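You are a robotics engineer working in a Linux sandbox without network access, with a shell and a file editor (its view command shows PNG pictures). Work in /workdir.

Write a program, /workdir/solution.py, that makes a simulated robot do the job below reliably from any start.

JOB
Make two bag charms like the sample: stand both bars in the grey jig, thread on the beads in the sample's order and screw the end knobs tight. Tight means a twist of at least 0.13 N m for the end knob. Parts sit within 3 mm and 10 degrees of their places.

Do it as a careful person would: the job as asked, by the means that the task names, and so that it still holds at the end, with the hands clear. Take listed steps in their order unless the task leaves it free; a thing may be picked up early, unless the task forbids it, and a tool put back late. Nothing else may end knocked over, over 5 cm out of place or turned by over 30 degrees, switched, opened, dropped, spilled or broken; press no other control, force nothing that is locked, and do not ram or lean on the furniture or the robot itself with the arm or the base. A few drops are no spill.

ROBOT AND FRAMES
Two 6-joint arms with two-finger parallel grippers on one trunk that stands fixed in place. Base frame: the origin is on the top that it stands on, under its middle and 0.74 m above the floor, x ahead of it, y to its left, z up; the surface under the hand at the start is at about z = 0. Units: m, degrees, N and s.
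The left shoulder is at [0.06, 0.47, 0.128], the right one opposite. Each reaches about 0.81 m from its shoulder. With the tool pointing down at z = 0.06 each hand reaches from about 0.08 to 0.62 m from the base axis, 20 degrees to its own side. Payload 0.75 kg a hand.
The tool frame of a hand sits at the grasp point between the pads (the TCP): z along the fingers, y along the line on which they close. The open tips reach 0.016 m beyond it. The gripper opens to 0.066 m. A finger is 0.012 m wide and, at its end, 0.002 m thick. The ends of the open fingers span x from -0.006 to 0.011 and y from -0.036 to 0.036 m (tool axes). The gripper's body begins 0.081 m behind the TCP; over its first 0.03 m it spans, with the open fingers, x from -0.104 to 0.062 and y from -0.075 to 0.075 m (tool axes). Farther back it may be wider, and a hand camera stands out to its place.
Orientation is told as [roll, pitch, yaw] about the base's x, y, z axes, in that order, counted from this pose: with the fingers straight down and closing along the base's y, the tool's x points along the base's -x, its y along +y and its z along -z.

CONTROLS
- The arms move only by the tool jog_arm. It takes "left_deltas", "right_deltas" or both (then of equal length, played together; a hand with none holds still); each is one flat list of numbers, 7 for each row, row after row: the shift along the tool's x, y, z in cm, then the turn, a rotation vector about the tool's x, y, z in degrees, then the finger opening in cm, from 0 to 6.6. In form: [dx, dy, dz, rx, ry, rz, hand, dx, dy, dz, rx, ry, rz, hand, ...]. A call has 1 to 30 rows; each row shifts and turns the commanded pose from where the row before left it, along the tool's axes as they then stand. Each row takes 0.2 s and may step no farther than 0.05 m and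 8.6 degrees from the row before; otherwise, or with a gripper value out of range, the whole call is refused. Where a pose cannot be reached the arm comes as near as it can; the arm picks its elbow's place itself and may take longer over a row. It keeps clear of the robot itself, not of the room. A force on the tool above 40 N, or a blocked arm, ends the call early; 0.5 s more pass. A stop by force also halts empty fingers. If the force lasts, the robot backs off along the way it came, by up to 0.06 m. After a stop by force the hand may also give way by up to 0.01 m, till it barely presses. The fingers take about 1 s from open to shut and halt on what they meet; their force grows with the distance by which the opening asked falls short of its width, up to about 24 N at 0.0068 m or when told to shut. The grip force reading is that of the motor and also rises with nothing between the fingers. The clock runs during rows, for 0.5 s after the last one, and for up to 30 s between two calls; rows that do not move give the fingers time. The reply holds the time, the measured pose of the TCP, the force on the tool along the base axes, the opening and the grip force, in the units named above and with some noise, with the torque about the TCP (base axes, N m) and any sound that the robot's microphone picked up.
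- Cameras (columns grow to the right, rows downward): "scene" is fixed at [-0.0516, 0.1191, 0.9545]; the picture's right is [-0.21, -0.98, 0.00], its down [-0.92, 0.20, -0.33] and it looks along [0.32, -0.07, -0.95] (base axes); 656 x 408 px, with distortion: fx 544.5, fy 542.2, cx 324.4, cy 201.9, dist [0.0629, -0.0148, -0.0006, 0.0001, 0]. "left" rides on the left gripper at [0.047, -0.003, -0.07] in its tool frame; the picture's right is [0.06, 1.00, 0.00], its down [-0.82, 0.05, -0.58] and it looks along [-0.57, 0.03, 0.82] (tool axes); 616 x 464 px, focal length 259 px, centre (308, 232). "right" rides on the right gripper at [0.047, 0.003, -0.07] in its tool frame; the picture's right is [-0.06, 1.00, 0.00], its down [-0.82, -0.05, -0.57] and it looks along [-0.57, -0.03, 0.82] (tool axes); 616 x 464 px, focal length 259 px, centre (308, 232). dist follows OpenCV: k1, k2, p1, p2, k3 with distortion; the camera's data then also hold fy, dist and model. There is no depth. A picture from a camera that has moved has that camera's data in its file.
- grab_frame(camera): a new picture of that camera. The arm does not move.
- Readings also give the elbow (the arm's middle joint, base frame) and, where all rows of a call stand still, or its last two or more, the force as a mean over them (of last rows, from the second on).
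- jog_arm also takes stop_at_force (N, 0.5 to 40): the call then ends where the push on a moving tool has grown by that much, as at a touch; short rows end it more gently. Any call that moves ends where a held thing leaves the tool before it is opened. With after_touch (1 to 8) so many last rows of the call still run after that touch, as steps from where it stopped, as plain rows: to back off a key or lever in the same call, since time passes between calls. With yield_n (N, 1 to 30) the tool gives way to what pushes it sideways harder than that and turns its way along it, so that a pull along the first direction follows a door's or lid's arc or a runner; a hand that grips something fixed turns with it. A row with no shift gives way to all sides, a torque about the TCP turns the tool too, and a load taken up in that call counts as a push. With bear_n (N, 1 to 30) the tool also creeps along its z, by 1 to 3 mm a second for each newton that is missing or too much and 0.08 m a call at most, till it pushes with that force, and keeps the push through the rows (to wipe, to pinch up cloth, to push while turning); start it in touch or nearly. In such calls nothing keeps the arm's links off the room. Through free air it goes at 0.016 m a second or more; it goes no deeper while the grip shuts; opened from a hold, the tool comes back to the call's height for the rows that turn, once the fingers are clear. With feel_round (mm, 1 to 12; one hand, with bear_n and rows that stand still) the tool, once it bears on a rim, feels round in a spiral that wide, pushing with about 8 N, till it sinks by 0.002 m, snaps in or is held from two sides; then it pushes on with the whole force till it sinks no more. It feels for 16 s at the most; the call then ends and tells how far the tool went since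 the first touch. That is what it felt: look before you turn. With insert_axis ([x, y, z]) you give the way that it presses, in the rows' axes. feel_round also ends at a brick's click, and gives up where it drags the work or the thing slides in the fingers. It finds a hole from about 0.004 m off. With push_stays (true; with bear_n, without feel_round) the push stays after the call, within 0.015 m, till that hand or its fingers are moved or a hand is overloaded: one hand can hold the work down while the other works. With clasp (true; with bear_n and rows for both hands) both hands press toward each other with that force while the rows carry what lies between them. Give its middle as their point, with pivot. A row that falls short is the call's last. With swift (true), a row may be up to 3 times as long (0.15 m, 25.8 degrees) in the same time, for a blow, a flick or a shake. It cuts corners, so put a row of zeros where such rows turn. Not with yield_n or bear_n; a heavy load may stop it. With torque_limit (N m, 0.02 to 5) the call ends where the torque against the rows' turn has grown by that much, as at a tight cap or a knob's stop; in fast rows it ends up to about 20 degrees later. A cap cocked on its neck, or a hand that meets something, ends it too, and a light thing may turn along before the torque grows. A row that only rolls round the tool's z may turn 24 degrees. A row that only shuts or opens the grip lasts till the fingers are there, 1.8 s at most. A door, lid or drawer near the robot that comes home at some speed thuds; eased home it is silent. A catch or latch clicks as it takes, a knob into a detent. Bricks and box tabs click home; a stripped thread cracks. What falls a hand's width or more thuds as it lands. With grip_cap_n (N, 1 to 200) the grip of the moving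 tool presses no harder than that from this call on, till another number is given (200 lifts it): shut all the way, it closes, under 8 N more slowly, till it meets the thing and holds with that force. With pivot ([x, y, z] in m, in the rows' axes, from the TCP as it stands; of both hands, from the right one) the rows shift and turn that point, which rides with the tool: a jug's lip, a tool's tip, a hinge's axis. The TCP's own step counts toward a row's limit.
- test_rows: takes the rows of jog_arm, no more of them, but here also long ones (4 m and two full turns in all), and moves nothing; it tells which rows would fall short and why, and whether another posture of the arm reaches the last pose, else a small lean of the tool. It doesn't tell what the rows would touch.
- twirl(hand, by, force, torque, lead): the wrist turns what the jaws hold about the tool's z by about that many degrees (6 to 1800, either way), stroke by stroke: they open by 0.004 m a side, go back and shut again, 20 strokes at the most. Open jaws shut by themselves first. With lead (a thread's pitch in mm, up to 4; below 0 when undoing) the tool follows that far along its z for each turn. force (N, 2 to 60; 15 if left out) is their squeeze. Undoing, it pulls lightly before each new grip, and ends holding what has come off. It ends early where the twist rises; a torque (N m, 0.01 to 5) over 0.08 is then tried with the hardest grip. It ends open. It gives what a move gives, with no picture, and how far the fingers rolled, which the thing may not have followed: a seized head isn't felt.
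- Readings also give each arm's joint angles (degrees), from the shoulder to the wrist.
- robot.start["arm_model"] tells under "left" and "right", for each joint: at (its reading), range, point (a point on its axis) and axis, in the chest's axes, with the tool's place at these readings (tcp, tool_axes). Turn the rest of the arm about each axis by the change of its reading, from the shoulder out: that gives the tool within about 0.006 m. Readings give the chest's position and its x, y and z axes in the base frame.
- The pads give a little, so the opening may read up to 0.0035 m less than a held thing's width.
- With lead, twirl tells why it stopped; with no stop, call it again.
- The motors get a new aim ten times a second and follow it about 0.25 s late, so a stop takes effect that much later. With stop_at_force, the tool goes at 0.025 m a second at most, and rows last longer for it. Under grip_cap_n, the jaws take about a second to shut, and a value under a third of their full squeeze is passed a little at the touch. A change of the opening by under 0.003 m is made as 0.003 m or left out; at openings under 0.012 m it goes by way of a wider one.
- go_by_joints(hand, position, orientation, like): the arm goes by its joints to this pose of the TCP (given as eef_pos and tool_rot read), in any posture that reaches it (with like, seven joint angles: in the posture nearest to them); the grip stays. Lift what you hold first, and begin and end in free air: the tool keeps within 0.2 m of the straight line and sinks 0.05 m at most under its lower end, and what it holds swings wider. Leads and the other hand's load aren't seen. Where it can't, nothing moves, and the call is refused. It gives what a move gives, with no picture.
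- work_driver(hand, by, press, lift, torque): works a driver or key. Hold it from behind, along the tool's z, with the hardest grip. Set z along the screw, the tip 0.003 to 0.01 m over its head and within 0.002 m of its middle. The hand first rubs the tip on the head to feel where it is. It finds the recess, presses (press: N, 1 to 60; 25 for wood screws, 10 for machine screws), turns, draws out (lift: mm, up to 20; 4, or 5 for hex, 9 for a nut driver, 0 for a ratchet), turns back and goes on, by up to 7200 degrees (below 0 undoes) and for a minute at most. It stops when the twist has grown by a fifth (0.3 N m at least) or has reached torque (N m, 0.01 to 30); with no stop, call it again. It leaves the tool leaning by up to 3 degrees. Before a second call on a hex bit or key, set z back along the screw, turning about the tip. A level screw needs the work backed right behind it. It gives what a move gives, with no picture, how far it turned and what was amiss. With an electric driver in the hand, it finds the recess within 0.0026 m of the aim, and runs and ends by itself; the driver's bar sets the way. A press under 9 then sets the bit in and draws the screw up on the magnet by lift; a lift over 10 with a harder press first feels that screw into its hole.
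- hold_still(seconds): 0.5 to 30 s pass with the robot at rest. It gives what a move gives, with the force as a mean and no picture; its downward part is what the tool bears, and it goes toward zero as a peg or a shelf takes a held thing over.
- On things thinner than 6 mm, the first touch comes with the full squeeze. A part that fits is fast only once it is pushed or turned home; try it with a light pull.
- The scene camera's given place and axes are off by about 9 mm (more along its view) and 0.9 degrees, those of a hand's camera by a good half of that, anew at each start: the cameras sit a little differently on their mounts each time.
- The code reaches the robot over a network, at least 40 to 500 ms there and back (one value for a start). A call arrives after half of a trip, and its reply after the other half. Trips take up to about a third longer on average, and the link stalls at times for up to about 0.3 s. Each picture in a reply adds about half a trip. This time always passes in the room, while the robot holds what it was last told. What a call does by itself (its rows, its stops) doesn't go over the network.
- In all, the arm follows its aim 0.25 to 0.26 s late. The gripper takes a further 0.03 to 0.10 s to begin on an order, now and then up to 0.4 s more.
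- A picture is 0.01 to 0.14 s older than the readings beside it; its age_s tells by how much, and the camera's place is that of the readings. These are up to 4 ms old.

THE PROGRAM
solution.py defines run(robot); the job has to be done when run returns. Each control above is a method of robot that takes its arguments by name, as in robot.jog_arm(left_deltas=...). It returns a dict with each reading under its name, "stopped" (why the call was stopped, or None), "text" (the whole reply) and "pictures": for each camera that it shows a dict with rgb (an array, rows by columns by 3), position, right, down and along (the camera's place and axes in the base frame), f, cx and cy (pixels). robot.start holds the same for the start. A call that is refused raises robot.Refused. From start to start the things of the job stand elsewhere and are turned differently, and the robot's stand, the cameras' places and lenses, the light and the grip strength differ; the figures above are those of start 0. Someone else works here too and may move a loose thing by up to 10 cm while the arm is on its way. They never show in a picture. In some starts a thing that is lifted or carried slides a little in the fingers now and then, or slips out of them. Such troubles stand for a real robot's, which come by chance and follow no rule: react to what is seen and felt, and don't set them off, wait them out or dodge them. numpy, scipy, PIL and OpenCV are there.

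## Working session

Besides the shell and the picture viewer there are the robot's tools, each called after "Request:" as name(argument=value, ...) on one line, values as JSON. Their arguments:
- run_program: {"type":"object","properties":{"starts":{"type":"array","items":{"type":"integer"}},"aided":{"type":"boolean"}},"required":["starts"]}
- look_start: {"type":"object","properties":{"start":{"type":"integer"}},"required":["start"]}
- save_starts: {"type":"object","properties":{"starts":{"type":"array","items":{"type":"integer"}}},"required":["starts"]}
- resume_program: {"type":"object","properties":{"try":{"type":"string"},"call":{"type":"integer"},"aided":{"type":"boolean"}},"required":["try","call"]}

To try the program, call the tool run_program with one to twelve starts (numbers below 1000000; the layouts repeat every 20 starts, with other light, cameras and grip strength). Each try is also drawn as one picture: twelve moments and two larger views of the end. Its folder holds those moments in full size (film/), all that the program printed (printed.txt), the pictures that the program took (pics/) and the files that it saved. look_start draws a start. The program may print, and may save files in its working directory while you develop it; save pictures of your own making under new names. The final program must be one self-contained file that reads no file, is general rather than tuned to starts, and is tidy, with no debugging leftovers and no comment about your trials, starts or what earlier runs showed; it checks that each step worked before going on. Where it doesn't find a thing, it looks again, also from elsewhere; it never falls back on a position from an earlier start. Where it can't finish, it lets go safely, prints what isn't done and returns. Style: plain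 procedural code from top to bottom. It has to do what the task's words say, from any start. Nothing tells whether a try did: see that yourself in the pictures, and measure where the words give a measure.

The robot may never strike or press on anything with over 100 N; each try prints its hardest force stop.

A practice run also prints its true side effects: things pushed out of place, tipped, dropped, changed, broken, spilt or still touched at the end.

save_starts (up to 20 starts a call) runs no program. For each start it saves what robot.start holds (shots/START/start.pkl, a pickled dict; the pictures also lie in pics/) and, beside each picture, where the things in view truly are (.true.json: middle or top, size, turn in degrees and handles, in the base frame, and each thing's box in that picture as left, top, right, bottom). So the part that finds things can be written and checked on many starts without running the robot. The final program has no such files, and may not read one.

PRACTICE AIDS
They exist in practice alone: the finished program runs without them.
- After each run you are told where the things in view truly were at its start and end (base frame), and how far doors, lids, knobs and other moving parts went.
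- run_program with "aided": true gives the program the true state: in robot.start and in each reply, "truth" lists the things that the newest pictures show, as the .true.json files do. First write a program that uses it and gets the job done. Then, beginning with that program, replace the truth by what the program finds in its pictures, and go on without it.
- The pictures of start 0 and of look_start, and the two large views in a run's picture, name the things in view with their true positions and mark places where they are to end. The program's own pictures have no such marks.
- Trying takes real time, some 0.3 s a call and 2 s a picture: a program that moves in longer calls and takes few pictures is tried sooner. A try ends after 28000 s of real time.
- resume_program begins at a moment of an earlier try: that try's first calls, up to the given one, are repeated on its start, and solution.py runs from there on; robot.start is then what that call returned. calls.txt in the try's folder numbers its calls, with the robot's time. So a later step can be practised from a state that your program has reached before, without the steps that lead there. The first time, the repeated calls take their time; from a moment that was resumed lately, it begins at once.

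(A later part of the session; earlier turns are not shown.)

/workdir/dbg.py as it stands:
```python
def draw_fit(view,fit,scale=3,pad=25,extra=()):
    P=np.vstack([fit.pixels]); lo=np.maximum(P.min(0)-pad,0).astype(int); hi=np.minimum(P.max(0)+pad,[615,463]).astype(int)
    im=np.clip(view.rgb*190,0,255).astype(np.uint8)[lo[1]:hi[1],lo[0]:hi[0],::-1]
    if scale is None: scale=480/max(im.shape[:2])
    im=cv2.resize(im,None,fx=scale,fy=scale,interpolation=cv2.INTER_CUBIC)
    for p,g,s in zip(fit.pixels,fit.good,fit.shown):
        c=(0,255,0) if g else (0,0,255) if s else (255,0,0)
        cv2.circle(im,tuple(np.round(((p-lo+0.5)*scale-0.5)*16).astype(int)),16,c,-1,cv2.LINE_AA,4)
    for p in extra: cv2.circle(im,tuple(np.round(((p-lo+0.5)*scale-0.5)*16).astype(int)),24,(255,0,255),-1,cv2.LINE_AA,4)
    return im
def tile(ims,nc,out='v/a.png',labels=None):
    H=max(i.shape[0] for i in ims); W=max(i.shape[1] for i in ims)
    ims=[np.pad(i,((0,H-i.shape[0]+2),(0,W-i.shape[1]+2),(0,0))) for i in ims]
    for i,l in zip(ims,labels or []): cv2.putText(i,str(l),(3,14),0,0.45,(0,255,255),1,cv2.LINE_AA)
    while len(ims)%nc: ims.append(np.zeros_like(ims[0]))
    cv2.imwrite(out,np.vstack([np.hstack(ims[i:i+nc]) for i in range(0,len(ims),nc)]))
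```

Request:
run_program(starts=[51,58,62,47,63,64,65,66,67,68,69,70])

```text
start 51: the program ran to its end; ended at 801 s after 702 calls; force stops 0; side effects: none; picture: runs/056_start51/film.png
truly, at the start (base frame, m): beading jig middle [0.233, 0.047, 0.012], turned -34.0 degrees; charm bar middle [0.215, -0.09, 0.055], turned -74.0 degrees; teal bead middle [0.331, 0.303, 0.011], turned 80.0 degrees; white bead middle [0.316, 0.218, 0.009], turned 80.0 degrees; pink bead middle [0.241, 0.319, 0.012], turned 80.0 degrees; yellow bead middle [0.226, 0.235, 0.009], turned 80.0 degrees; blue bead middle [0.233, 0.277, 0.011], turned 80.0 degrees; charm bar middle [0.228, -0.138, 0.055], turned -74.0 degrees; teal bead middle [0.294, 0.354, 0.011], turned 80.0 degrees; white bead middle [0.279, 0.269, 0.009], turned 80.0 degrees; pink bead middle [0.271, 0.227, 0.012], turned 80.0 degrees; blue bead middle [0.324, 0.261, 0.011], turned 80.0 degrees; end knob middle [0.362, 0.05, 0.008], turned 63.0 degrees; end knob middle [0.299, -0.194, 0.008], turned 66.0 degrees; rack side middle [0.312, -0.425, 0.085], turned -90.0 degrees; rack side middle [0.312, -0.355, 0.085], turned -90.0 degrees
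truly, at the end (base frame, m): beading jig middle [0.233, 0.047, 0.012], turned -34.0 degrees; charm bar middle [0.262, 0.028, 0.057], turned -36.0 degrees; teal bead middle [0.263, 0.027, 0.04], turned 79.0 degrees; white bead middle [0.263, 0.027, 0.052], turned 78.0 degrees; pink bead middle [0.203, 0.066, 0.065], turned 102.0 degrees; yellow bead middle [0.262, 0.028, 0.078], turned 75.0 degrees; blue bead middle [0.204, 0.067, 0.089], turned 43.0 degrees; charm bar middle [0.204, 0.066, 0.057], turned -36.0 degrees; teal bead middle [0.204, 0.066, 0.04], turned 110.0 degrees; white bead middle [0.204, 0.067, 0.052], turned 70.0 degrees; pink bead middle [0.263, 0.028, 0.065], turned 77.0 degrees; yellow bead middle [0.203, 0.067, 0.078], turned 29.0 degrees; blue bead middle [0.262, 0.028, 0.089], turned 45.0 degrees; end knob middle [0.262, 0.028, 0.104], turned 17.0 degrees; end knob middle [0.204, 0.066, 0.104], turned -104.0 degrees; rack side middle [0.312, -0.425, 0.085], turned -90.0 degrees
Charm 1 is done.
Charm 2 is done.
0 events; ['turned 2348 [4, 12, 12, 13, 10, 12, 14]', 'turned 2306 [11, 5, 13, 6, 17]']

start 58: the program ran to its end; ended at 833 s after 756 calls; force stops 0; side effects: none; picture: runs/056_start58/film.png
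truly, at the start (base frame, m): beading jig middle [0.291, -0.018, 0.012], turned -105.0 degrees; charm bar middle [0.308, -0.186, 0.055], turned -78.0 degrees; teal bead middle [0.27, 0.211, 0.011], turned 67.0 degrees; white bead middle [0.237, 0.131, 0.009], turned 67.0 degrees; pink bead middle [0.185, 0.246, 0.012], turned 67.0 degrees; yellow bead middle [0.152, 0.167, 0.009], turned 67.0 degrees; blue bead middle [0.168, 0.206, 0.011], turned 67.0 degrees; charm bar middle [0.319, -0.234, 0.055], turned -78.0 degrees; teal bead middle [0.244, 0.268, 0.011], turned 67.0 degrees; white bead middle [0.211, 0.189, 0.009], turned 67.0 degrees; pink bead middle [0.194, 0.149, 0.012], turned 67.0 degrees; yellow bead middle [0.201, 0.286, 0.009], turned 67.0 degrees; blue bead middle [0.253, 0.171, 0.011], turned 67.0 degrees; end knob middle [0.173, -0.094, 0.008], turned -87.0 degrees; end knob middle [0.037, -0.264, 0.008], turned -16.0 degrees; sample charm middle [0.424, -0.033, 0.075], turned -72.0 degrees
truly, at the end (base frame, m): beading jig middle [0.291, -0.018, 0.012], turned -105.0 degrees; charm bar middle [0.3, 0.016, 0.057], turned -105.0 degrees; teal bead middle [0.299, 0.017, 0.04], turned 80.0 degrees; white bead middle [0.282, -0.051, 0.052], turned 119.0 degrees; pink bead middle [0.282, -0.051, 0.065], turned 74.0 degrees; yellow bead middle [0.3, 0.016, 0.078], turned 80.0 degrees; blue bead middle [0.283, -0.051, 0.089], turned 54.0 degrees; charm bar middle [0.282, -0.051, 0.057], turned -107.0 degrees; teal bead middle [0.282, -0.051, 0.04], turned 91.0 degrees; white bead middle [0.299, 0.016, 0.052], turned 104.0 degrees; pink bead middle [0.3, 0.016, 0.065], turned 67.0 degrees; yellow bead middle [0.283, -0.051, 0.078], turned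 48.0 degrees; blue bead middle [0.3, 0.016, 0.089], turned 58.0 degrees; end knob middle [0.3, 0.016, 0.104], turned -151.0 degrees; end knob middle [0.282, -0.051, 0.104], turned -84.0 degrees; rack side middle [0.262, -0.455, 0.085], turned -90.0 degrees
Charm 1 is done.
Charm 2 is done.
[166 206s v49] MISSED white
1 events; ['turned 2262 [5, 9, 7]', 'turned 2424 [9, 8, 15, 9, 13]', 'turned 2348 [10, 1, 11, 10, 15, 11, 13]']

start 62: the program ran to its end; ended at 1024 s after 710 calls; force stops 0; side effects: none; picture: runs/056_start62/film.png
truly, at the start (base frame, m): beading jig middle [0.211, -0.025, 0.012], turned -49.0 degrees; charm bar middle [0.339, -0.173, 0.055], turned -84.0 degrees; teal bead middle [0.367, 0.215, 0.011], turned 102.0 degrees; white bead middle [0.385, 0.131, 0.009], turned 102.0 degrees; pink bead middle [0.277, 0.196, 0.012], turned 102.0 degrees; yellow bead middle [0.295, 0.112, 0.009], turned 102.0 degrees; blue bead middle [0.286, 0.154, 0.011], turned 102.0 degrees; charm bar middle [0.344, -0.222, 0.055], turned -84.0 degrees; teal bead middle [0.313, 0.248, 0.011], turned 102.0 degrees; white bead middle [0.331, 0.163, 0.009], turned 102.0 degrees; pink bead middle [0.34, 0.121, 0.012], turned 102.0 degrees; yellow bead middle [0.268, 0.238, 0.009], turned 102.0 degrees; blue bead middle [0.376, 0.173, 0.011], turned 102.0 degrees; end knob middle [0.264, -0.144, 0.008], turned -127.0 degrees; end knob middle [0.371, -0.3, 0.008], turned 155.0 degrees; sample charm middle [0.352, -0.071, 0.075], turned -90.0 degrees
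truly, at the end (base frame, m): beading jig middle [0.211, -0.025, 0.012], turned -49.0 degrees; charm bar middle [0.234, -0.051, 0.057], turned -51.0 degrees; teal bead middle [0.189, 0.002, 0.04], turned 76.0 degrees; white bead middle [0.233, -0.051, 0.052], turned 116.0 degrees; pink bead middle [0.233, -0.051, 0.065], turned 76.0 degrees; yellow bead middle [0.188, 0.002, 0.078], turned 76.0 degrees; blue bead middle [0.233, -0.051, 0.089], turned 65.0 degrees; charm bar middle [0.188, 0.002, 0.057], turned 129.0 degrees; teal bead middle [0.233, -0.052, 0.04], turned 85.0 degrees; white bead middle [0.189, 0.002, 0.052], turned 81.0 degrees; pink bead middle [0.188, 0.002, 0.065], turned 41.0 degrees; yellow bead middle [0.233, -0.051, 0.078], turned 76.0 degrees; blue bead middle [0.188, 0.002, 0.089], turned 63.0 degrees; end knob middle [0.234, -0.051, 0.104], turned -58.0 degrees; end knob middle [0.188, 0.002, 0.104], turned -107.0 degrees; rack side middle [0.312, -0.455, 0.085], turned -90.0 degrees
Charm 1 is done.
Charm 2 is done.
[407 542s v100] MISSED blue
1 events; ['turned 2300 [16, 13, 11, 14, 15]', 'turned 2295 [14, 14, 11, 18, 14]']

start 47: the program ran to its end; ended at 890 s after 691 calls; force stops 0; side effects: none; picture: runs/056_start47/film.png
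truly, at the start (base frame, m): beading jig middle [0.2, 0.037, 0.012], turned 148.0 degrees; charm bar middle [0.236, -0.155, 0.055], turned -116.0 degrees; teal bead middle [0.385, 0.258, 0.011], turned 98.0 degrees; white bead middle [0.398, 0.173, 0.009], turned 98.0 degrees; pink bead middle [0.294, 0.244, 0.012], turned 98.0 degrees; yellow bead middle [0.307, 0.159, 0.009], turned 98.0 degrees; blue bead middle [0.301, 0.202, 0.011], turned 98.0 degrees; charm bar middle [0.214, -0.2, 0.055], turned -116.0 degrees; teal bead middle [0.333, 0.293, 0.011], turned 98.0 degrees; white bead middle [0.346, 0.208, 0.009], turned 98.0 degrees; pink bead middle [0.352, 0.166, 0.012], turned 98.0 degrees; yellow bead middle [0.288, 0.287, 0.009], turned 98.0 degrees; blue bead middle [0.392, 0.215, 0.011], turned 98.0 degrees; end knob middle [0.268, -0.066, 0.008], turned 105.0 degrees; end knob middle [0.116, -0.108, 0.008], turned 2.0 degrees; rack side middle [0.262, -0.475, 0.085], turned -90.0 degrees
truly, at the end (base frame, m): beading jig middle [0.2, 0.037, 0.012], turned 148.0 degrees; charm bar middle [0.17, 0.055, 0.057], turned -34.0 degrees; teal bead middle [0.17, 0.055, 0.04], turned 76.0 degrees; white bead middle [0.23, 0.019, 0.052], turned 81.0 degrees; pink bead middle [0.17, 0.055, 0.065], turned 135.0 degrees; yellow bead middle [0.229, 0.019, 0.078], turned 74.0 degrees; blue bead middle [0.171, 0.055, 0.089], turned 68.0 degrees; charm bar middle [0.23, 0.019, 0.057], turned -32.0 degrees; teal bead middle [0.23, 0.019, 0.04], turned 104.0 degrees; white bead middle [0.17, 0.055, 0.052], turned 90.0 degrees; pink bead middle [0.23, 0.019, 0.065], turned 74.0 degrees; yellow bead middle [0.17, 0.055, 0.078], turned 47.0 degrees; blue bead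 middle [0.23, 0.018, 0.089], turned 53.0 degrees; end knob middle [0.17, 0.055, 0.104], turned 131.0 degrees; end knob middle [0.23, 0.019, 0.104], turned -48.0 degrees; rack side middle [0.262, -0.405, 0.085], turned -90.0 degrees
Charm 1 is done.
Charm 2 is done.
0 events; ['turned 2303 [20, 16, 21, 13, 17]', 'turned 2296 [15, 7, 17, 16, 19]']

start 63: the program ran to its end; ended at 885 s after 722 calls; force stops 0; side effects: none; picture: runs/056_start63/film.png
truly, at the start (base frame, m): beading jig middle [0.248, -0.03, 0.012], turned -56.0 degrees; charm bar middle [0.226, -0.153, 0.055], turned -96.0 degrees; teal bead middle [0.279, 0.228, 0.011], turned 88.0 degrees; white bead middle [0.277, 0.142, 0.009], turned 88.0 degrees; pink bead middle [0.187, 0.23, 0.012], turned 88.0 degrees; yellow bead middle [0.185, 0.144, 0.009], turned 88.0 degrees; blue bead middle [0.186, 0.187, 0.011], turned 88.0 degrees; charm bar middle [0.221, -0.203, 0.055], turned -96.0 degrees; teal bead middle [0.234, 0.272, 0.011], turned 88.0 degrees; white bead middle [0.232, 0.186, 0.009], turned 88.0 degrees; pink bead middle [0.231, 0.143, 0.012], turned 88.0 degrees; yellow bead middle [0.188, 0.273, 0.009], turned 88.0 degrees; blue bead middle [0.278, 0.185, 0.011], turned 88.0 degrees; end knob middle [0.368, -0.206, 0.008], turned 91.0 degrees; end knob middle [0.255, -0.311, 0.008], turned -125.0 degrees; rack side middle [0.312, -0.455, 0.085], turned -90.0 degrees
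truly, at the end (base frame, m): beading jig middle [0.248, -0.03, 0.012], turned -56.0 degrees; charm bar middle [0.228, -0.001, 0.057], turned -58.0 degrees; teal bead middle [0.228, -0.001, 0.04], turned 97.0 degrees; white bead middle [0.267, -0.059, 0.052], turned 114.0 degrees; pink bead middle [0.228, -0.001, 0.065], turned 51.0 degrees; yellow bead middle [0.228, -0.001, 0.078], turned 82.0 degrees; blue bead middle [0.267, -0.058, 0.089], turned 90.0 degrees; charm bar middle [0.267, -0.059, 0.057], turned -58.0 degrees; teal bead middle [0.267, -0.059, 0.04], turned 64.0 degrees; white bead middle [0.228, -0.001, 0.052], turned 96.0 degrees; pink bead middle [0.268, -0.058, 0.065], turned 75.0 degrees; yellow bead middle [0.268, -0.059, 0.078], turned 75.0 degrees; blue bead middle [0.229, -0.001, 0.089], turned 63.0 degrees; end knob middle [0.267, -0.059, 0.104], turned 81.0 degrees; end knob middle [0.228, -0.001, 0.104], turned -29.0 degrees; rack side middle [0.312, -0.455, 0.085], turned -90.0 degrees
Charm 1 is done.
Charm 2 is done.
0 events; ['turned 2350 [16, 9, 13, 16, 11, 12, 6, 18]', 'turned 2394 [9, 6, 13, 13, 9, 11, 11, 12, 14]']

start 64: the program ran to its end; ended at 471 s after 335 calls; force stops 0; side effects: none; picture: runs/056_start64/film.png
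truly, at the start (base frame, m): beading jig middle [0.187, -0.056, 0.012], turned -33.0 degrees; charm bar middle [0.338, -0.198, 0.055], turned -63.0 degrees; teal bead middle [0.277, 0.157, 0.011], turned 90.0 degrees; white bead middle [0.277, 0.071, 0.009], turned 90.0 degrees; pink bead middle [0.185, 0.157, 0.012], turned 90.0 degrees; yellow bead middle [0.185, 0.071, 0.009], turned 90.0 degrees; blue bead middle [0.185, 0.114, 0.011], turned 90.0 degrees; charm bar middle [0.361, -0.243, 0.055], turned -63.0 degrees; teal bead middle [0.231, 0.2, 0.011], turned 90.0 degrees; white bead middle [0.231, 0.114, 0.009], turned 90.0 degrees; pink bead middle [0.231, 0.071, 0.012], turned 90.0 degrees; yellow bead middle [0.185, 0.2, 0.009], turned 90.0 degrees; blue bead middle [0.277, 0.114, 0.011], turned 90.0 degrees; end knob middle [0.325, -0.111, 0.008], turned 163.0 degrees; end knob middle [0.189, -0.261, 0.008], turned -113.0 degrees; sample charm middle [0.436, -0.052, 0.075], turned -99.0 degrees
truly, at the end (base frame, m): beading jig middle [0.187, -0.056, 0.012], turned -33.0 degrees; charm bar middle [0.128, -0.011, 0.025], turned 114.0 degrees; teal bead middle [0.071, -0.087, 0.008], turned 159.0 degrees; white bead middle [0.217, -0.075, 0.052], turned 131.0 degrees; pink bead middle [0.225, 0.203, 0.012], turned 89.0 degrees; yellow bead middle [0.216, -0.074, 0.078], turned 105.0 degrees; blue bead middle [0.216, -0.075, 0.089], turned 61.0 degrees; charm bar middle [0.216, -0.075, 0.057], turned -33.0 degrees; teal bead middle [0.216, -0.074, 0.04], turned 111.0 degrees; white bead middle [0.231, 0.114, 0.009], turned 90.0 degrees; pink bead middle [0.217, -0.075, 0.065], turned 138.0 degrees; yellow bead middle [0.185, 0.2, 0.009], turned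 90.0 degrees; blue bead middle [0.277, 0.114, 0.011], turned 90.0 degrees; end knob middle [0.325, -0.111, 0.008], turned 163.0 degrees; end knob middle [0.189, -0.261, 0.008], turned -113.0 degrees; rack side middle [0.312, -0.455, 0.085], turned -90.0 degrees
Stopped, as a bar no longer stands in the jig.
Charm 1 is not done: it has no tight knob.
Charm 2 is not done: its bar does not stand in the jig, it lacks beads, it has no tight knob.
[214 328s v56] NOT PICKED pink
[330 461s v81] TROUBLE thread_bead a bar no longer stands in the jig [
2 events; []

start 65: the program ran to its end; ended at 1037 s after 689 calls; force stops 0; side effects: none; picture: runs/056_start65/film.png
truly, at the start (base frame, m): beading jig middle [0.159, -0.07, 0.012], turned -74.0 degrees; charm bar middle [0.27, -0.13, 0.055], turned -108.0 degrees; teal bead middle [0.307, 0.182, 0.011], turned 105.0 degrees; white bead middle [0.33, 0.099, 0.009], turned 105.0 degrees; pink bead middle [0.219, 0.158, 0.012], turned 105.0 degrees; yellow bead middle [0.241, 0.075, 0.009], turned 105.0 degrees; blue bead middle [0.23, 0.117, 0.011], turned 105.0 degrees; charm bar middle [0.255, -0.178, 0.055], turned -108.0 degrees; teal bead middle [0.252, 0.212, 0.011], turned 105.0 degrees; white bead middle [0.274, 0.129, 0.009], turned 105.0 degrees; pink bead middle [0.286, 0.087, 0.012], turned 105.0 degrees; yellow bead middle [0.207, 0.2, 0.009], turned 105.0 degrees; blue bead middle [0.319, 0.141, 0.011], turned 105.0 degrees; end knob middle [0.456, -0.053, 0.008], turned 30.0 degrees; end knob middle [0.391, -0.187, 0.008], turned -110.0 degrees; sample charm middle [0.385, -0.046, 0.075], turned -81.0 degrees
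truly, at the end (base frame, m): beading jig middle [0.159, -0.07, 0.012], turned -73.0 degrees; charm bar middle [0.149, -0.037, 0.057], turned -76.0 degrees; teal bead middle [0.149, -0.037, 0.04], turned 92.0 degrees; white bead middle [0.149, -0.037, 0.052], turned 82.0 degrees; pink bead middle [0.149, -0.038, 0.065], turned 114.0 degrees; yellow bead middle [0.169, -0.104, 0.078], turned 83.0 degrees; blue bead middle [0.149, -0.037, 0.089], turned 85.0 degrees; charm bar middle [0.169, -0.104, 0.057], turned -76.0 degrees; teal bead middle [0.169, -0.104, 0.04], turned 76.0 degrees; white bead middle [0.168, -0.104, 0.052], turned 90.0 degrees; pink bead middle [0.169, -0.104, 0.065], turned 49.0 degrees; yellow bead middle [0.149, -0.038, 0.078], turned 79.0 degrees; blue bead middle [0.169, -0.104, 0.089], turned 71.0 degrees; end knob middle [0.149, -0.037, 0.104], turned 98.0 degrees; end knob middle [0.169, -0.104, 0.104], turned -92.0 degrees; rack side middle [0.312, -0.455, 0.085], turned -90.0 degrees
Charm 1 is done.
Charm 2 is done.
0 events; ['turned 2320 [12, 0, 18, 0, 10, 14]', 'turned 2351 [0, 0, 19, 7, 13, 12, 13]']

start 66: the program ran to its end; ended at 1059 s after 679 calls; force stops 0; side effects: none; picture: runs/056_start66/film.png
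truly, at the start (base frame, m): beading jig middle [0.2, -0.014, 0.012], turned 117.0 degrees; charm bar middle [0.166, -0.137, 0.055], turned -99.0 degrees; teal bead middle [0.436, 0.14, 0.011], turned 76.0 degrees; white bead middle [0.416, 0.056, 0.009], turned 76.0 degrees; pink bead middle [0.346, 0.162, 0.012], turned 76.0 degrees; yellow bead middle [0.326, 0.078, 0.009], turned 76.0 degrees; blue bead middle [0.336, 0.12, 0.011], turned 76.0 degrees; charm bar middle [0.158, -0.186, 0.055], turned -99.0 degrees; teal bead middle [0.401, 0.192, 0.011], turned 76.0 degrees; white bead middle [0.381, 0.109, 0.009], turned 76.0 degrees; pink bead middle [0.371, 0.067, 0.012], turned 76.0 degrees; yellow bead middle [0.357, 0.203, 0.009], turned 76.0 degrees; blue bead middle [0.426, 0.098, 0.011], turned 76.0 degrees; end knob middle [0.39, -0.151, 0.008], turned 60.0 degrees; end knob middle [0.287, -0.186, 0.008], turned -125.0 degrees; red bead middle [0.391, 0.151, 0.012], turned 76.0 degrees
truly, at the end (base frame, m): beading jig middle [0.2, -0.014, 0.012], turned 117.0 degrees; charm bar middle [0.184, 0.017, 0.057], turned -65.0 degrees; teal bead middle [0.216, -0.045, 0.04], turned 72.0 degrees; white bead middle [0.184, 0.018, 0.052], turned 135.0 degrees; pink bead middle [0.184, 0.018, 0.065], turned 61.0 degrees; yellow bead middle [0.215, -0.045, 0.078], turned 46.0 degrees; blue bead middle [0.216, -0.044, 0.089], turned 68.0 degrees; charm bar middle [0.216, -0.045, 0.057], turned -63.0 degrees; teal bead middle [0.183, 0.017, 0.04], turned 71.0 degrees; white bead middle [0.216, -0.045, 0.052], turned 116.0 degrees; pink bead middle [0.215, -0.044, 0.065], turned 43.0 degrees; yellow bead middle [0.184, 0.018, 0.078], turned 42.0 degrees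; blue bead middle [0.184, 0.018, 0.089], turned 60.0 degrees; end knob middle [0.216, -0.045, 0.104], turned -140.0 degrees; rack side middle [0.312, -0.455, 0.085], turned -90.0 degrees; rack peg middle [0.333, -0.365, 0.039], turned 90.0 degrees
Charm 1 is done.
Charm 2 is done.
[205 324s v57] NOT PICKED yellow
1 events; ['turned 2303 [16, 8, 17, 15, 22]', 'turned 2304 [9, 17, 12, 22, 20]']

start 67: the program ran to its end; ended at 1087 s after 720 calls; force stops 0; side effects: none; picture: runs/056_start67/film.png
truly, at the start (base frame, m): beading jig middle [0.2, 0.037, 0.012], turned 148.0 degrees; charm bar middle [0.236, -0.155, 0.055], turned -116.0 degrees; teal bead middle [0.385, 0.258, 0.011], turned 98.0 degrees; white bead middle [0.398, 0.173, 0.009], turned 98.0 degrees; pink bead middle [0.294, 0.244, 0.012], turned 98.0 degrees; yellow bead middle [0.307, 0.159, 0.009], turned 98.0 degrees; blue bead middle [0.301, 0.202, 0.011], turned 98.0 degrees; charm bar middle [0.214, -0.2, 0.055], turned -116.0 degrees; teal bead middle [0.333, 0.293, 0.011], turned 98.0 degrees; white bead middle [0.346, 0.208, 0.009], turned 98.0 degrees; pink bead middle [0.352, 0.166, 0.012], turned 98.0 degrees; yellow bead middle [0.288, 0.287, 0.009], turned 98.0 degrees; blue bead middle [0.392, 0.215, 0.011], turned 98.0 degrees; end knob middle [0.268, -0.066, 0.008], turned 105.0 degrees; end knob middle [0.116, -0.108, 0.008], turned 2.0 degrees; rack side middle [0.262, -0.475, 0.085], turned -90.0 degrees
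truly, at the end (base frame, m): beading jig middle [0.2, 0.037, 0.012], turned 148.0 degrees; charm bar middle [0.17, 0.056, 0.057], turned -34.0 degrees; teal bead middle [0.17, 0.056, 0.04], turned 78.0 degrees; white bead middle [0.23, 0.019, 0.052], turned 77.0 degrees; pink bead middle [0.17, 0.055, 0.065], turned 134.0 degrees; yellow bead middle [0.229, 0.019, 0.078], turned 72.0 degrees; blue bead middle [0.229, 0.019, 0.089], turned 96.0 degrees; charm bar middle [0.23, 0.019, 0.057], turned -34.0 degrees; teal bead middle [0.23, 0.019, 0.04], turned 77.0 degrees; white bead middle [0.17, 0.055, 0.052], turned 87.0 degrees; pink bead middle [0.23, 0.02, 0.065], turned 71.0 degrees; yellow bead middle [0.17, 0.055, 0.078], turned -12.0 degrees; blue bead middle [0.17, 0.055, 0.089], turned 51.0 degrees; end knob middle [0.17, 0.056, 0.104], turned 140.0 degrees; end knob middle [0.23, 0.019, 0.104], turned -40.0 degrees; rack side middle [0.262, -0.405, 0.085], turned -90.0 degrees
Charm 1 is done.
Charm 2 is done.
[357 508s v89] NOT PICKED yellow
1 events; ['turned 2305 [14, 11, 15, 11, 13]', 'turned 507 [2, 1, 1]', 'turned 2335 [15, 13, 16, 13, 9, 14]']

start 68: the program ran to its end; ended at 912 s after 709 calls; force stops 0; side effects: none; picture: runs/056_start68/film.png
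truly, at the start (base frame, m): beading jig middle [0.177, -0.043, 0.012], turned -37.0 degrees; charm bar middle [0.204, -0.192, 0.055], turned -59.0 degrees; teal bead middle [0.382, 0.19, 0.011], turned 83.0 degrees; white bead middle [0.372, 0.104, 0.009], turned 83.0 degrees; pink bead middle [0.291, 0.201, 0.012], turned 83.0 degrees; yellow bead middle [0.281, 0.115, 0.009], turned 83.0 degrees; blue bead middle [0.286, 0.158, 0.011], turned 83.0 degrees; charm bar middle [0.23, -0.235, 0.055], turned -59.0 degrees; teal bead middle [0.342, 0.238, 0.011], turned 83.0 degrees; white bead middle [0.332, 0.152, 0.009], turned 83.0 degrees; pink bead middle [0.327, 0.11, 0.012], turned 83.0 degrees; yellow bead middle [0.296, 0.243, 0.009], turned 83.0 degrees; blue bead middle [0.377, 0.147, 0.011], turned 83.0 degrees; end knob middle [0.305, -0.096, 0.008], turned 77.0 degrees; end knob middle [0.404, -0.153, 0.008], turned 100.0 degrees; sample charm middle [0.38, -0.031, 0.075], turned -67.0 degrees
truly, at the end (base frame, m): beading jig middle [0.177, -0.043, 0.012], turned -37.0 degrees; charm bar middle [0.149, -0.022, 0.057], turned -40.0 degrees; teal bead middle [0.148, -0.022, 0.04], turned 104.0 degrees; white bead middle [0.149, -0.022, 0.052], turned -67.0 degrees; pink bead middle [0.148, -0.022, 0.065], turned 122.0 degrees; yellow bead middle [0.205, -0.063, 0.078], turned 71.0 degrees; blue bead middle [0.205, -0.064, 0.089], turned 73.0 degrees; teal bead middle [0.204, -0.064, 0.04], turned 51.0 degrees; pink bead middle [0.205, -0.063, 0.065], turned 39.0 degrees; yellow bead middle [0.149, -0.022, 0.078], turned 40.0 degrees; blue bead middle [0.149, -0.022, 0.089], turned 37.0 degrees; end knob middle [0.149, -0.022, 0.104], turned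 180.0 degrees; end knob middle [0.205, -0.064, 0.104], turned 125.0 degrees; rack side middle [0.312, -0.455, 0.085], turned -90.0 degrees; rack peg middle [0.297, -0.365, 0.039], turned 90.0 degrees; rack peg middle [0.333, -0.365, 0.039], turned 90.0 degrees
Charm 1 is done.
Charm 2 is done.
0 events; ['turned 507 [0, 4, 3]', 'turned 2312 [21, 9, 15, 13, 17]', 'turned 2299 [14, 15, 12, 6, 14]']

start 69: the program ran to its end; ended at 843 s after 722 calls; force stops 0; side effects: none; picture: runs/056_start69/film.png
truly, at the start (base frame, m): beading jig middle [0.315, -0.049, 0.012], turned -152.0 degrees; charm bar middle [0.192, -0.084, 0.055], turned -95.0 degrees; teal bead middle [0.381, 0.188, 0.011], turned 99.0 degrees; white bead middle [0.395, 0.103, 0.009], turned 99.0 degrees; pink bead middle [0.29, 0.172, 0.012], turned 99.0 degrees; yellow bead middle [0.304, 0.088, 0.009], turned 99.0 degrees; blue bead middle [0.297, 0.13, 0.011], turned 99.0 degrees; charm bar middle [0.188, -0.134, 0.055], turned -95.0 degrees; teal bead middle [0.328, 0.222, 0.011], turned 99.0 degrees; white bead middle [0.343, 0.138, 0.009], turned 99.0 degrees; pink bead middle [0.35, 0.095, 0.012], turned 99.0 degrees; yellow bead middle [0.283, 0.215, 0.009], turned 99.0 degrees; blue bead middle [0.388, 0.145, 0.011], turned 99.0 degrees; end knob middle [0.253, -0.221, 0.008], turned 64.0 degrees; end knob middle [0.341, -0.147, 0.008], turned -3.0 degrees; sample charm middle [0.481, -0.034, 0.075], turned -108.0 degrees
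truly, at the end (base frame, m): beading jig middle [0.315, -0.049, 0.012], turned -152.0 degrees; charm bar middle [0.346, -0.032, 0.057], turned -154.0 degrees; teal bead middle [0.347, -0.032, 0.04], turned 134.0 degrees; white bead middle [0.284, -0.066, 0.052], turned 79.0 degrees; pink bead middle [0.346, -0.033, 0.065], turned 167.0 degrees; yellow bead middle [0.284, -0.064, 0.078], turned 81.0 degrees; blue bead middle [0.284, -0.065, 0.089], turned 56.0 degrees; charm bar middle [0.284, -0.065, 0.057], turned -154.0 degrees; teal bead middle [0.285, -0.065, 0.04], turned 91.0 degrees; white bead middle [0.347, -0.032, 0.052], turned 83.0 degrees; pink bead middle [0.285, -0.065, 0.065], turned 119.0 degrees; yellow bead middle [0.346, -0.033, 0.078], turned 78.0 degrees; blue bead middle [0.346, -0.033, 0.089], turned 78.0 degrees; end knob middle [0.284, -0.065, 0.104], turned 38.0 degrees; end knob middle [0.346, -0.032, 0.104], turned 10.0 degrees; rack side middle [0.312, -0.455, 0.085], turned -90.0 degrees
Charm 1 is done.
Charm 2 is done.
[190 243s v53] NOT PICKED pink
[202 255s v58]   held SLID 0.80 c0.99 s0.73 w 18.1 [-0.48  0.   12.38]
[296 337s v77] MISSED teal
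3 events; ['turned 2310 [18, 12, 17, 9, 7, 16]', 'turned 2337 [7, 17, 18, 14, 8, 13]']

start 70: the program ran to its end; ended at 862 s after 717 calls; force stops 0; side effects: none; picture: runs/056_start70/film.png
truly, at the start (base frame, m): beading jig middle [0.175, -0.042, 0.012], turned -76.0 degrees; charm bar middle [0.192, -0.162, 0.055], turned -79.0 degrees; teal bead middle [0.219, 0.236, 0.011], turned 95.0 degrees; white bead middle [0.226, 0.151, 0.009], turned 95.0 degrees; pink bead middle [0.127, 0.228, 0.012], turned 95.0 degrees; yellow bead middle [0.135, 0.143, 0.009], turned 95.0 degrees; blue bead middle [0.131, 0.186, 0.011], turned 95.0 degrees; charm bar middle [0.201, -0.211, 0.055], turned -79.0 degrees; teal bead middle [0.17, 0.275, 0.011], turned 95.0 degrees; white bead middle [0.177, 0.19, 0.009], turned 95.0 degrees; pink bead middle [0.181, 0.147, 0.012], turned 95.0 degrees; yellow bead middle [0.124, 0.271, 0.009], turned 95.0 degrees; blue bead middle [0.223, 0.193, 0.011], turned 95.0 degrees; end knob middle [0.278, -0.16, 0.008], turned 114.0 degrees; end knob middle [0.281, -0.218, 0.008], turned 6.0 degrees; rack side middle [0.262, -0.455, 0.085], turned -90.0 degrees
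truly, at the end (base frame, m): beading jig middle [0.175, -0.042, 0.012], turned -76.0 degrees; charm bar middle [0.166, -0.008, 0.057], turned -78.0 degrees; teal bead middle [0.166, -0.008, 0.04], turned 64.0 degrees; white bead middle [0.183, -0.075, 0.052], turned 99.0 degrees; pink bead middle [0.184, -0.075, 0.065], turned 47.0 degrees; yellow bead middle [0.166, -0.007, 0.078], turned 86.0 degrees; blue bead middle [0.184, -0.075, 0.089], turned 85.0 degrees; charm bar middle [0.183, -0.076, 0.057], turned -78.0 degrees; teal bead middle [0.184, -0.075, 0.04], turned 112.0 degrees; white bead middle [0.166, -0.007, 0.052], turned 88.0 degrees; pink bead middle [0.166, -0.008, 0.065], turned 48.0 degrees; yellow bead middle [0.184, -0.075, 0.078], turned 78.0 degrees; blue bead middle [0.166, -0.007, 0.089], turned 67.0 degrees; end knob middle [0.166, -0.008, 0.104], turned 168.0 degrees; end knob middle [0.183, -0.076, 0.104], turned -9.0 degrees; rack side middle [0.262, -0.455, 0.085], turned -90.0 degrees
Charm 1 is done.
Charm 2 is done.
0 events; ['turned 507 [7, 5, 1]', 'turned 2336 [18, 23, 23, 6, 15]', 'turned 507 [-5, 6, 0]', 'turned 2325 [17, 14, 9, 21, 13]']
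```

```bash
cd /workdir; sed -n 6,34p runs/056_start64/log.txt | cut -c1-170; echo ...; tail -42 runs/056_start64/log.txt | cut -c1-170; python off.py 056_start64 4 0.6 28-37 76-81
```

```text
[59 117s v27] BAR PLAN cost 0.5 height 41 turn 0 lean 0
[61 123s v28] holder 0.97 [-0.32  0.29 -0.85 -0.    0.02  0.08] True
[63 125s v29] holder 0.97 [ 0.14  0.19  0.07 -0.01  0.01 -0.04] True
[65 128s v29] bar grasp miss out/side/up [0.41 0.08 0.32] rot [-0.1 -0.   0.2] Fz 4.0 w 24.3
[67 130s v29] bar shut miss out/side/up [-0.59  0.78 -0.04] rot [-0.2  0.2  0.1] Fz -0.45 w 2.2
[72 136s v30]   jig 0.77 n59 [-0.13  0.51  0.11 -0.01 -0.02  0.14]
[75 138s v31]   jig 0.83 n52 [-2.28  0.4   0.01  0.01 -0.05 -0.09]
[80 144s v31]  in miss out/side/up [ 2.09 -1.09  3.79] rot [ 0.6 -0.2 -0.2] Fz 11.8 w 2.6
[81 161s v31] bar in miss out/side/up [ 4.92 -0.2  12.75] rot [ 0.1 -0.8 -0.1] Fz 8.07 w 2.6
[84 163s v32]   jig 0.68 n55 [ 2.12 -0.46 -0.06  0.01 -0.04  0.02]
[87 165s v33]   jig 0.73 n46 [-0.29  0.47  0.04 -0.   -0.03  0.01]
[92 171s v33]  in miss out/side/up [ 0.94 -0.77  2.56] rot [ 0.2  0.  -0.1] Fz 7.4 w 2.6
[93 188s v33] bar in miss out/side/up [ 4.03 -0.22 11.  ] rot [ 0.7 -0.8 -0.2] Fz 7.85 w 2.6
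[96 190s v34]   jig 0.67 n55 [ 0.41 -0.31  0.31  0.   -0.03 -0.09]
[99 193s v35]   jig 0.75 n47 [-4.69  0.3  -0.2   0.   -0.04  0.01]
[104 198s v35]  in miss out/side/up [-0.06  0.41  1.25] rot [-0.2  0.  -0.2] Fz 6.6 w 2.6
[106 201s v35] bar in miss out/side/up [ 9.86 -0.63  8.05] rot [ 1.4 -0.7 -0.4] Fz 19.6 w 2.6
[109 203s v36]   jig 0.74 n58 [ 4.58 -0.36 -0.09  0.   -0.06  0.06]
[112 206s v37]   jig 0.73 n46 [-0.91  0.04  0.12  0.   -0.02  0.01]
[117 211s v37]  in miss out/side/up [-0.28 -0.27  0.22] rot [-0.1 -0.   0.1] Fz 4.2 w 2.6
[119 213s v37] bar in miss out/side/up [ 4.69 -0.88  4.26] rot [ 0.7 -0.5 -0.2] Fz 12.4 w 2.6
[124 218s v38]   jig 0.81 n63 [ 0.87 -0.18  0.2  -0.01 -0.    0.03]
[124 218s v38] BAR PLAN cost 0.5 height 41 turn 0 lean 0
[126 222s v39] holder 1.00 [-0.08  1.5  -0.22 -0.01 -0.06  1.07] True
[128 224s v40] holder 0.95 [-0.01 -0.02  0.04 -0.02 -0.09  0.07] True
[132 228s v40] bar grasp miss out/side/up [-0.69  0.16  0.36] rot [-0.1  0.1  0.3] Fz -2.7 w 24.6
[134 231s v40] bar shut miss out/side/up [0.41 0.07 0.53] rot [-0.1 -0.2  0.3] Fz -0.45 w 2.2
[139 237s v41]   jig 0.67 n50 [ 0.62  0.23 -0.06 -0.   -0.01  0.02]
[142 239s v42]   jig 0.84 n56 [-0.24  0.1  -0.13 -0.   -0.02  0.08]
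...
[285 411s v74]   AIM [0.00279, -0.00275, 0.036] yaw -74
[286 412s v74]  at 19.0 miss out/side/up [-0.01  1.94 -0.57] rot [-0.  -0.   0.3] Fz 2.9 w 15.4
[287 414s v74]  at 12.0 miss out/side/up [-0.47  0.55 -0.14] rot [-0.4 -0.  -0.3] Fz 2.0 w 15.4
[288 415s v74]  at 8.0 miss out/side/up [-0.22 -1.08  0.55] rot [ 0.1 -0.2  0. ] Fz 4.5 w 15.4
[289 416s v74]  at 5.0 miss out/side/up [-0.27 -0.56  2.26] rot [-0.1 -0.1  0.1] Fz 2.5 w 15.4
[290 417s v74]  at 2.5 miss out/side/up [ 0.13 -0.27  3.27] rot [-0.1 -0.2  0.1] Fz 4.5 w 15.4
[291 418s v74]  at 0.0 miss out/side/up [ 0.51 -1.83  1.77] rot [ 0.3 -0.4  0. ] Fz 4.1 w 15.4
[292 419s v74]  at -2.5 miss out/side/up [-0.02  1.36  2.97] rot [-0.1 -0.3  0. ] Fz 1.6 w 15.4
[293 420s v74]  at -5.0 miss out/side/up [-0.2   1.41  2.86] rot [-0.1 -0.2  0. ] Fz 4.0 w 15.4
[294 421s v74]  at -8.0 miss out/side/up [0.18 0.54 3.69] rot [-0.1 -0.4 -0. ] Fz 3.2 w 15.4
[295 422s v74]  at -12.0 miss out/side/up [ 0.34 -0.03  3.56] rot [ 0.  -0.2 -0. ] Fz 3.5 w 15.4
[296 423s v74]  at -19.0 miss out/side/up [0.07 0.03 2.55] rot [ 0.  -0.2 -0. ] Fz 4.3 w 15.4
[302 429s v75]   jig 0.83 n53 [-0.05 -0.02 -0.04 -0.01 -0.   -0.15]
[302 429s v75] THREADED blue 1.00
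[302 429s v75]   chose cost 0.27 room 11 {'yaw': -55, 'lean': 0}
[304 433s v76]    teal fit 0.64 c1.00 s0.82 [-0.8  -0.81  0.91] 
[304 433s v76]       dz -0.0 size dz 0.9
[306 435s v77]    teal fit 0.59 c1.00 s0.72 [ 0.79 -1.08 -1.92] 
[306 435s v77]       dz 1.1 size dz -1.9
[306 435s v77]  grasp miss out/side/up [ 0.67  0.47 17.75] rot [ 0.2 -0.3  0.1] Fz 4.0 w 28.2
[309 437s v78]    teal fit 0.79 c1.00 s0.67 [ 0.53 -1.06 -3.15] 
[309 437s v78]       dz 0.7 size dz -2.0
[309 437s v78]  grasp miss out/side/up [-0.68  0.05 -0.82] rot [-0.2  0.4 -0.1] Fz 4.7 w 28.2
[312 440s v79]   held 0.75 c0.99 s0.70 w 13.4 [-0.51  0.   10.57] [ 0.12 -0.73  0.08] fit [ 1.28 -0.8  -2.22 -0.31] 
[315 445s v80]   jig 0.85 n68 [ 0.34 -0.53 -0.07  0.   -0.    0.16]
[315 445s v80]   held 0.66 c0.71 s0.77 w 13.4 [-0.63 -0.73 10.48] [-0.02 -0.03 -0.01] fit [ 0.19 -0.04 -0.44 -1.09] 
[315 445s v80]   tip 0.00 [-5. -5. -0.]
[315 445s v80]   AIM [0.00053, -0.00341, 0.03669] yaw -80
[316 446s v80]  at 19.0 miss out/side/up [ 0.67  0.28 -2.03] rot [-0.1  0.2 -0.2] Fz 2.0 w 13.4
[317 447s v80]  at 12.0 miss out/side/up [-0.59  0.55  0.58] rot [-0.1  0.1 -0.1] Fz 3.0 w 13.4
[318 448s v80]  at 8.0 miss out/side/up [-0.79  0.48 -2.62] rot [-0.1  0.1 -0. ] Fz -2.0 w 13.4
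[319 449s v80]  at 2.5 miss out/side/up [0.12 0.41 2.84] rot [-0.1 -0.3 -0. ] Fz 3.4 w 13.4
[320 450s v80]  at 0.0 miss out/side/up [0.69 0.71 4.25] rot [-0.1 -0.4 -0. ] Fz 4.1 w 13.4
[321 451s v80]  at -2.5 miss out/side/up [0.95 0.44 1.85] rot [-0.1 -0.4 -0. ] Fz 4.2 w 13.4
[322 452s v80]  at -5.0 miss out/side/up [-0.72  0.17 -0.2 ] rot [ 0.  -0.1  0. ] Fz 3.6 w 13.4
[323 453s v80]  at -8.0 miss out/side/up [-0.74  0.08  2.59] rot [0. 0. 0.] Fz 0.7 w 13.4
[324 454s v80]  at -12.0 miss out/side/up [1.03 0.23 4.46] rot [ 0.  -0.5  0. ] Fz 4.9 w 13.4
[325 455s v80]  at -19.0 miss out/side/up [0.19 0.5  2.93] rot [-0.1 -0.3 -0.1] Fz 4.4 w 13.4
[330 461s v81]   jig 0.89 n73 [0.01 0.07 0.12 0.   0.01 0.  ]
[330 461s v81] THREADED teal 0.00
[330 461s v81] STANDING? [] False
[330 461s v81] TROUBLE thread_bead a bar no longer stands in the jig [155.25 -37.47 149.86]
```

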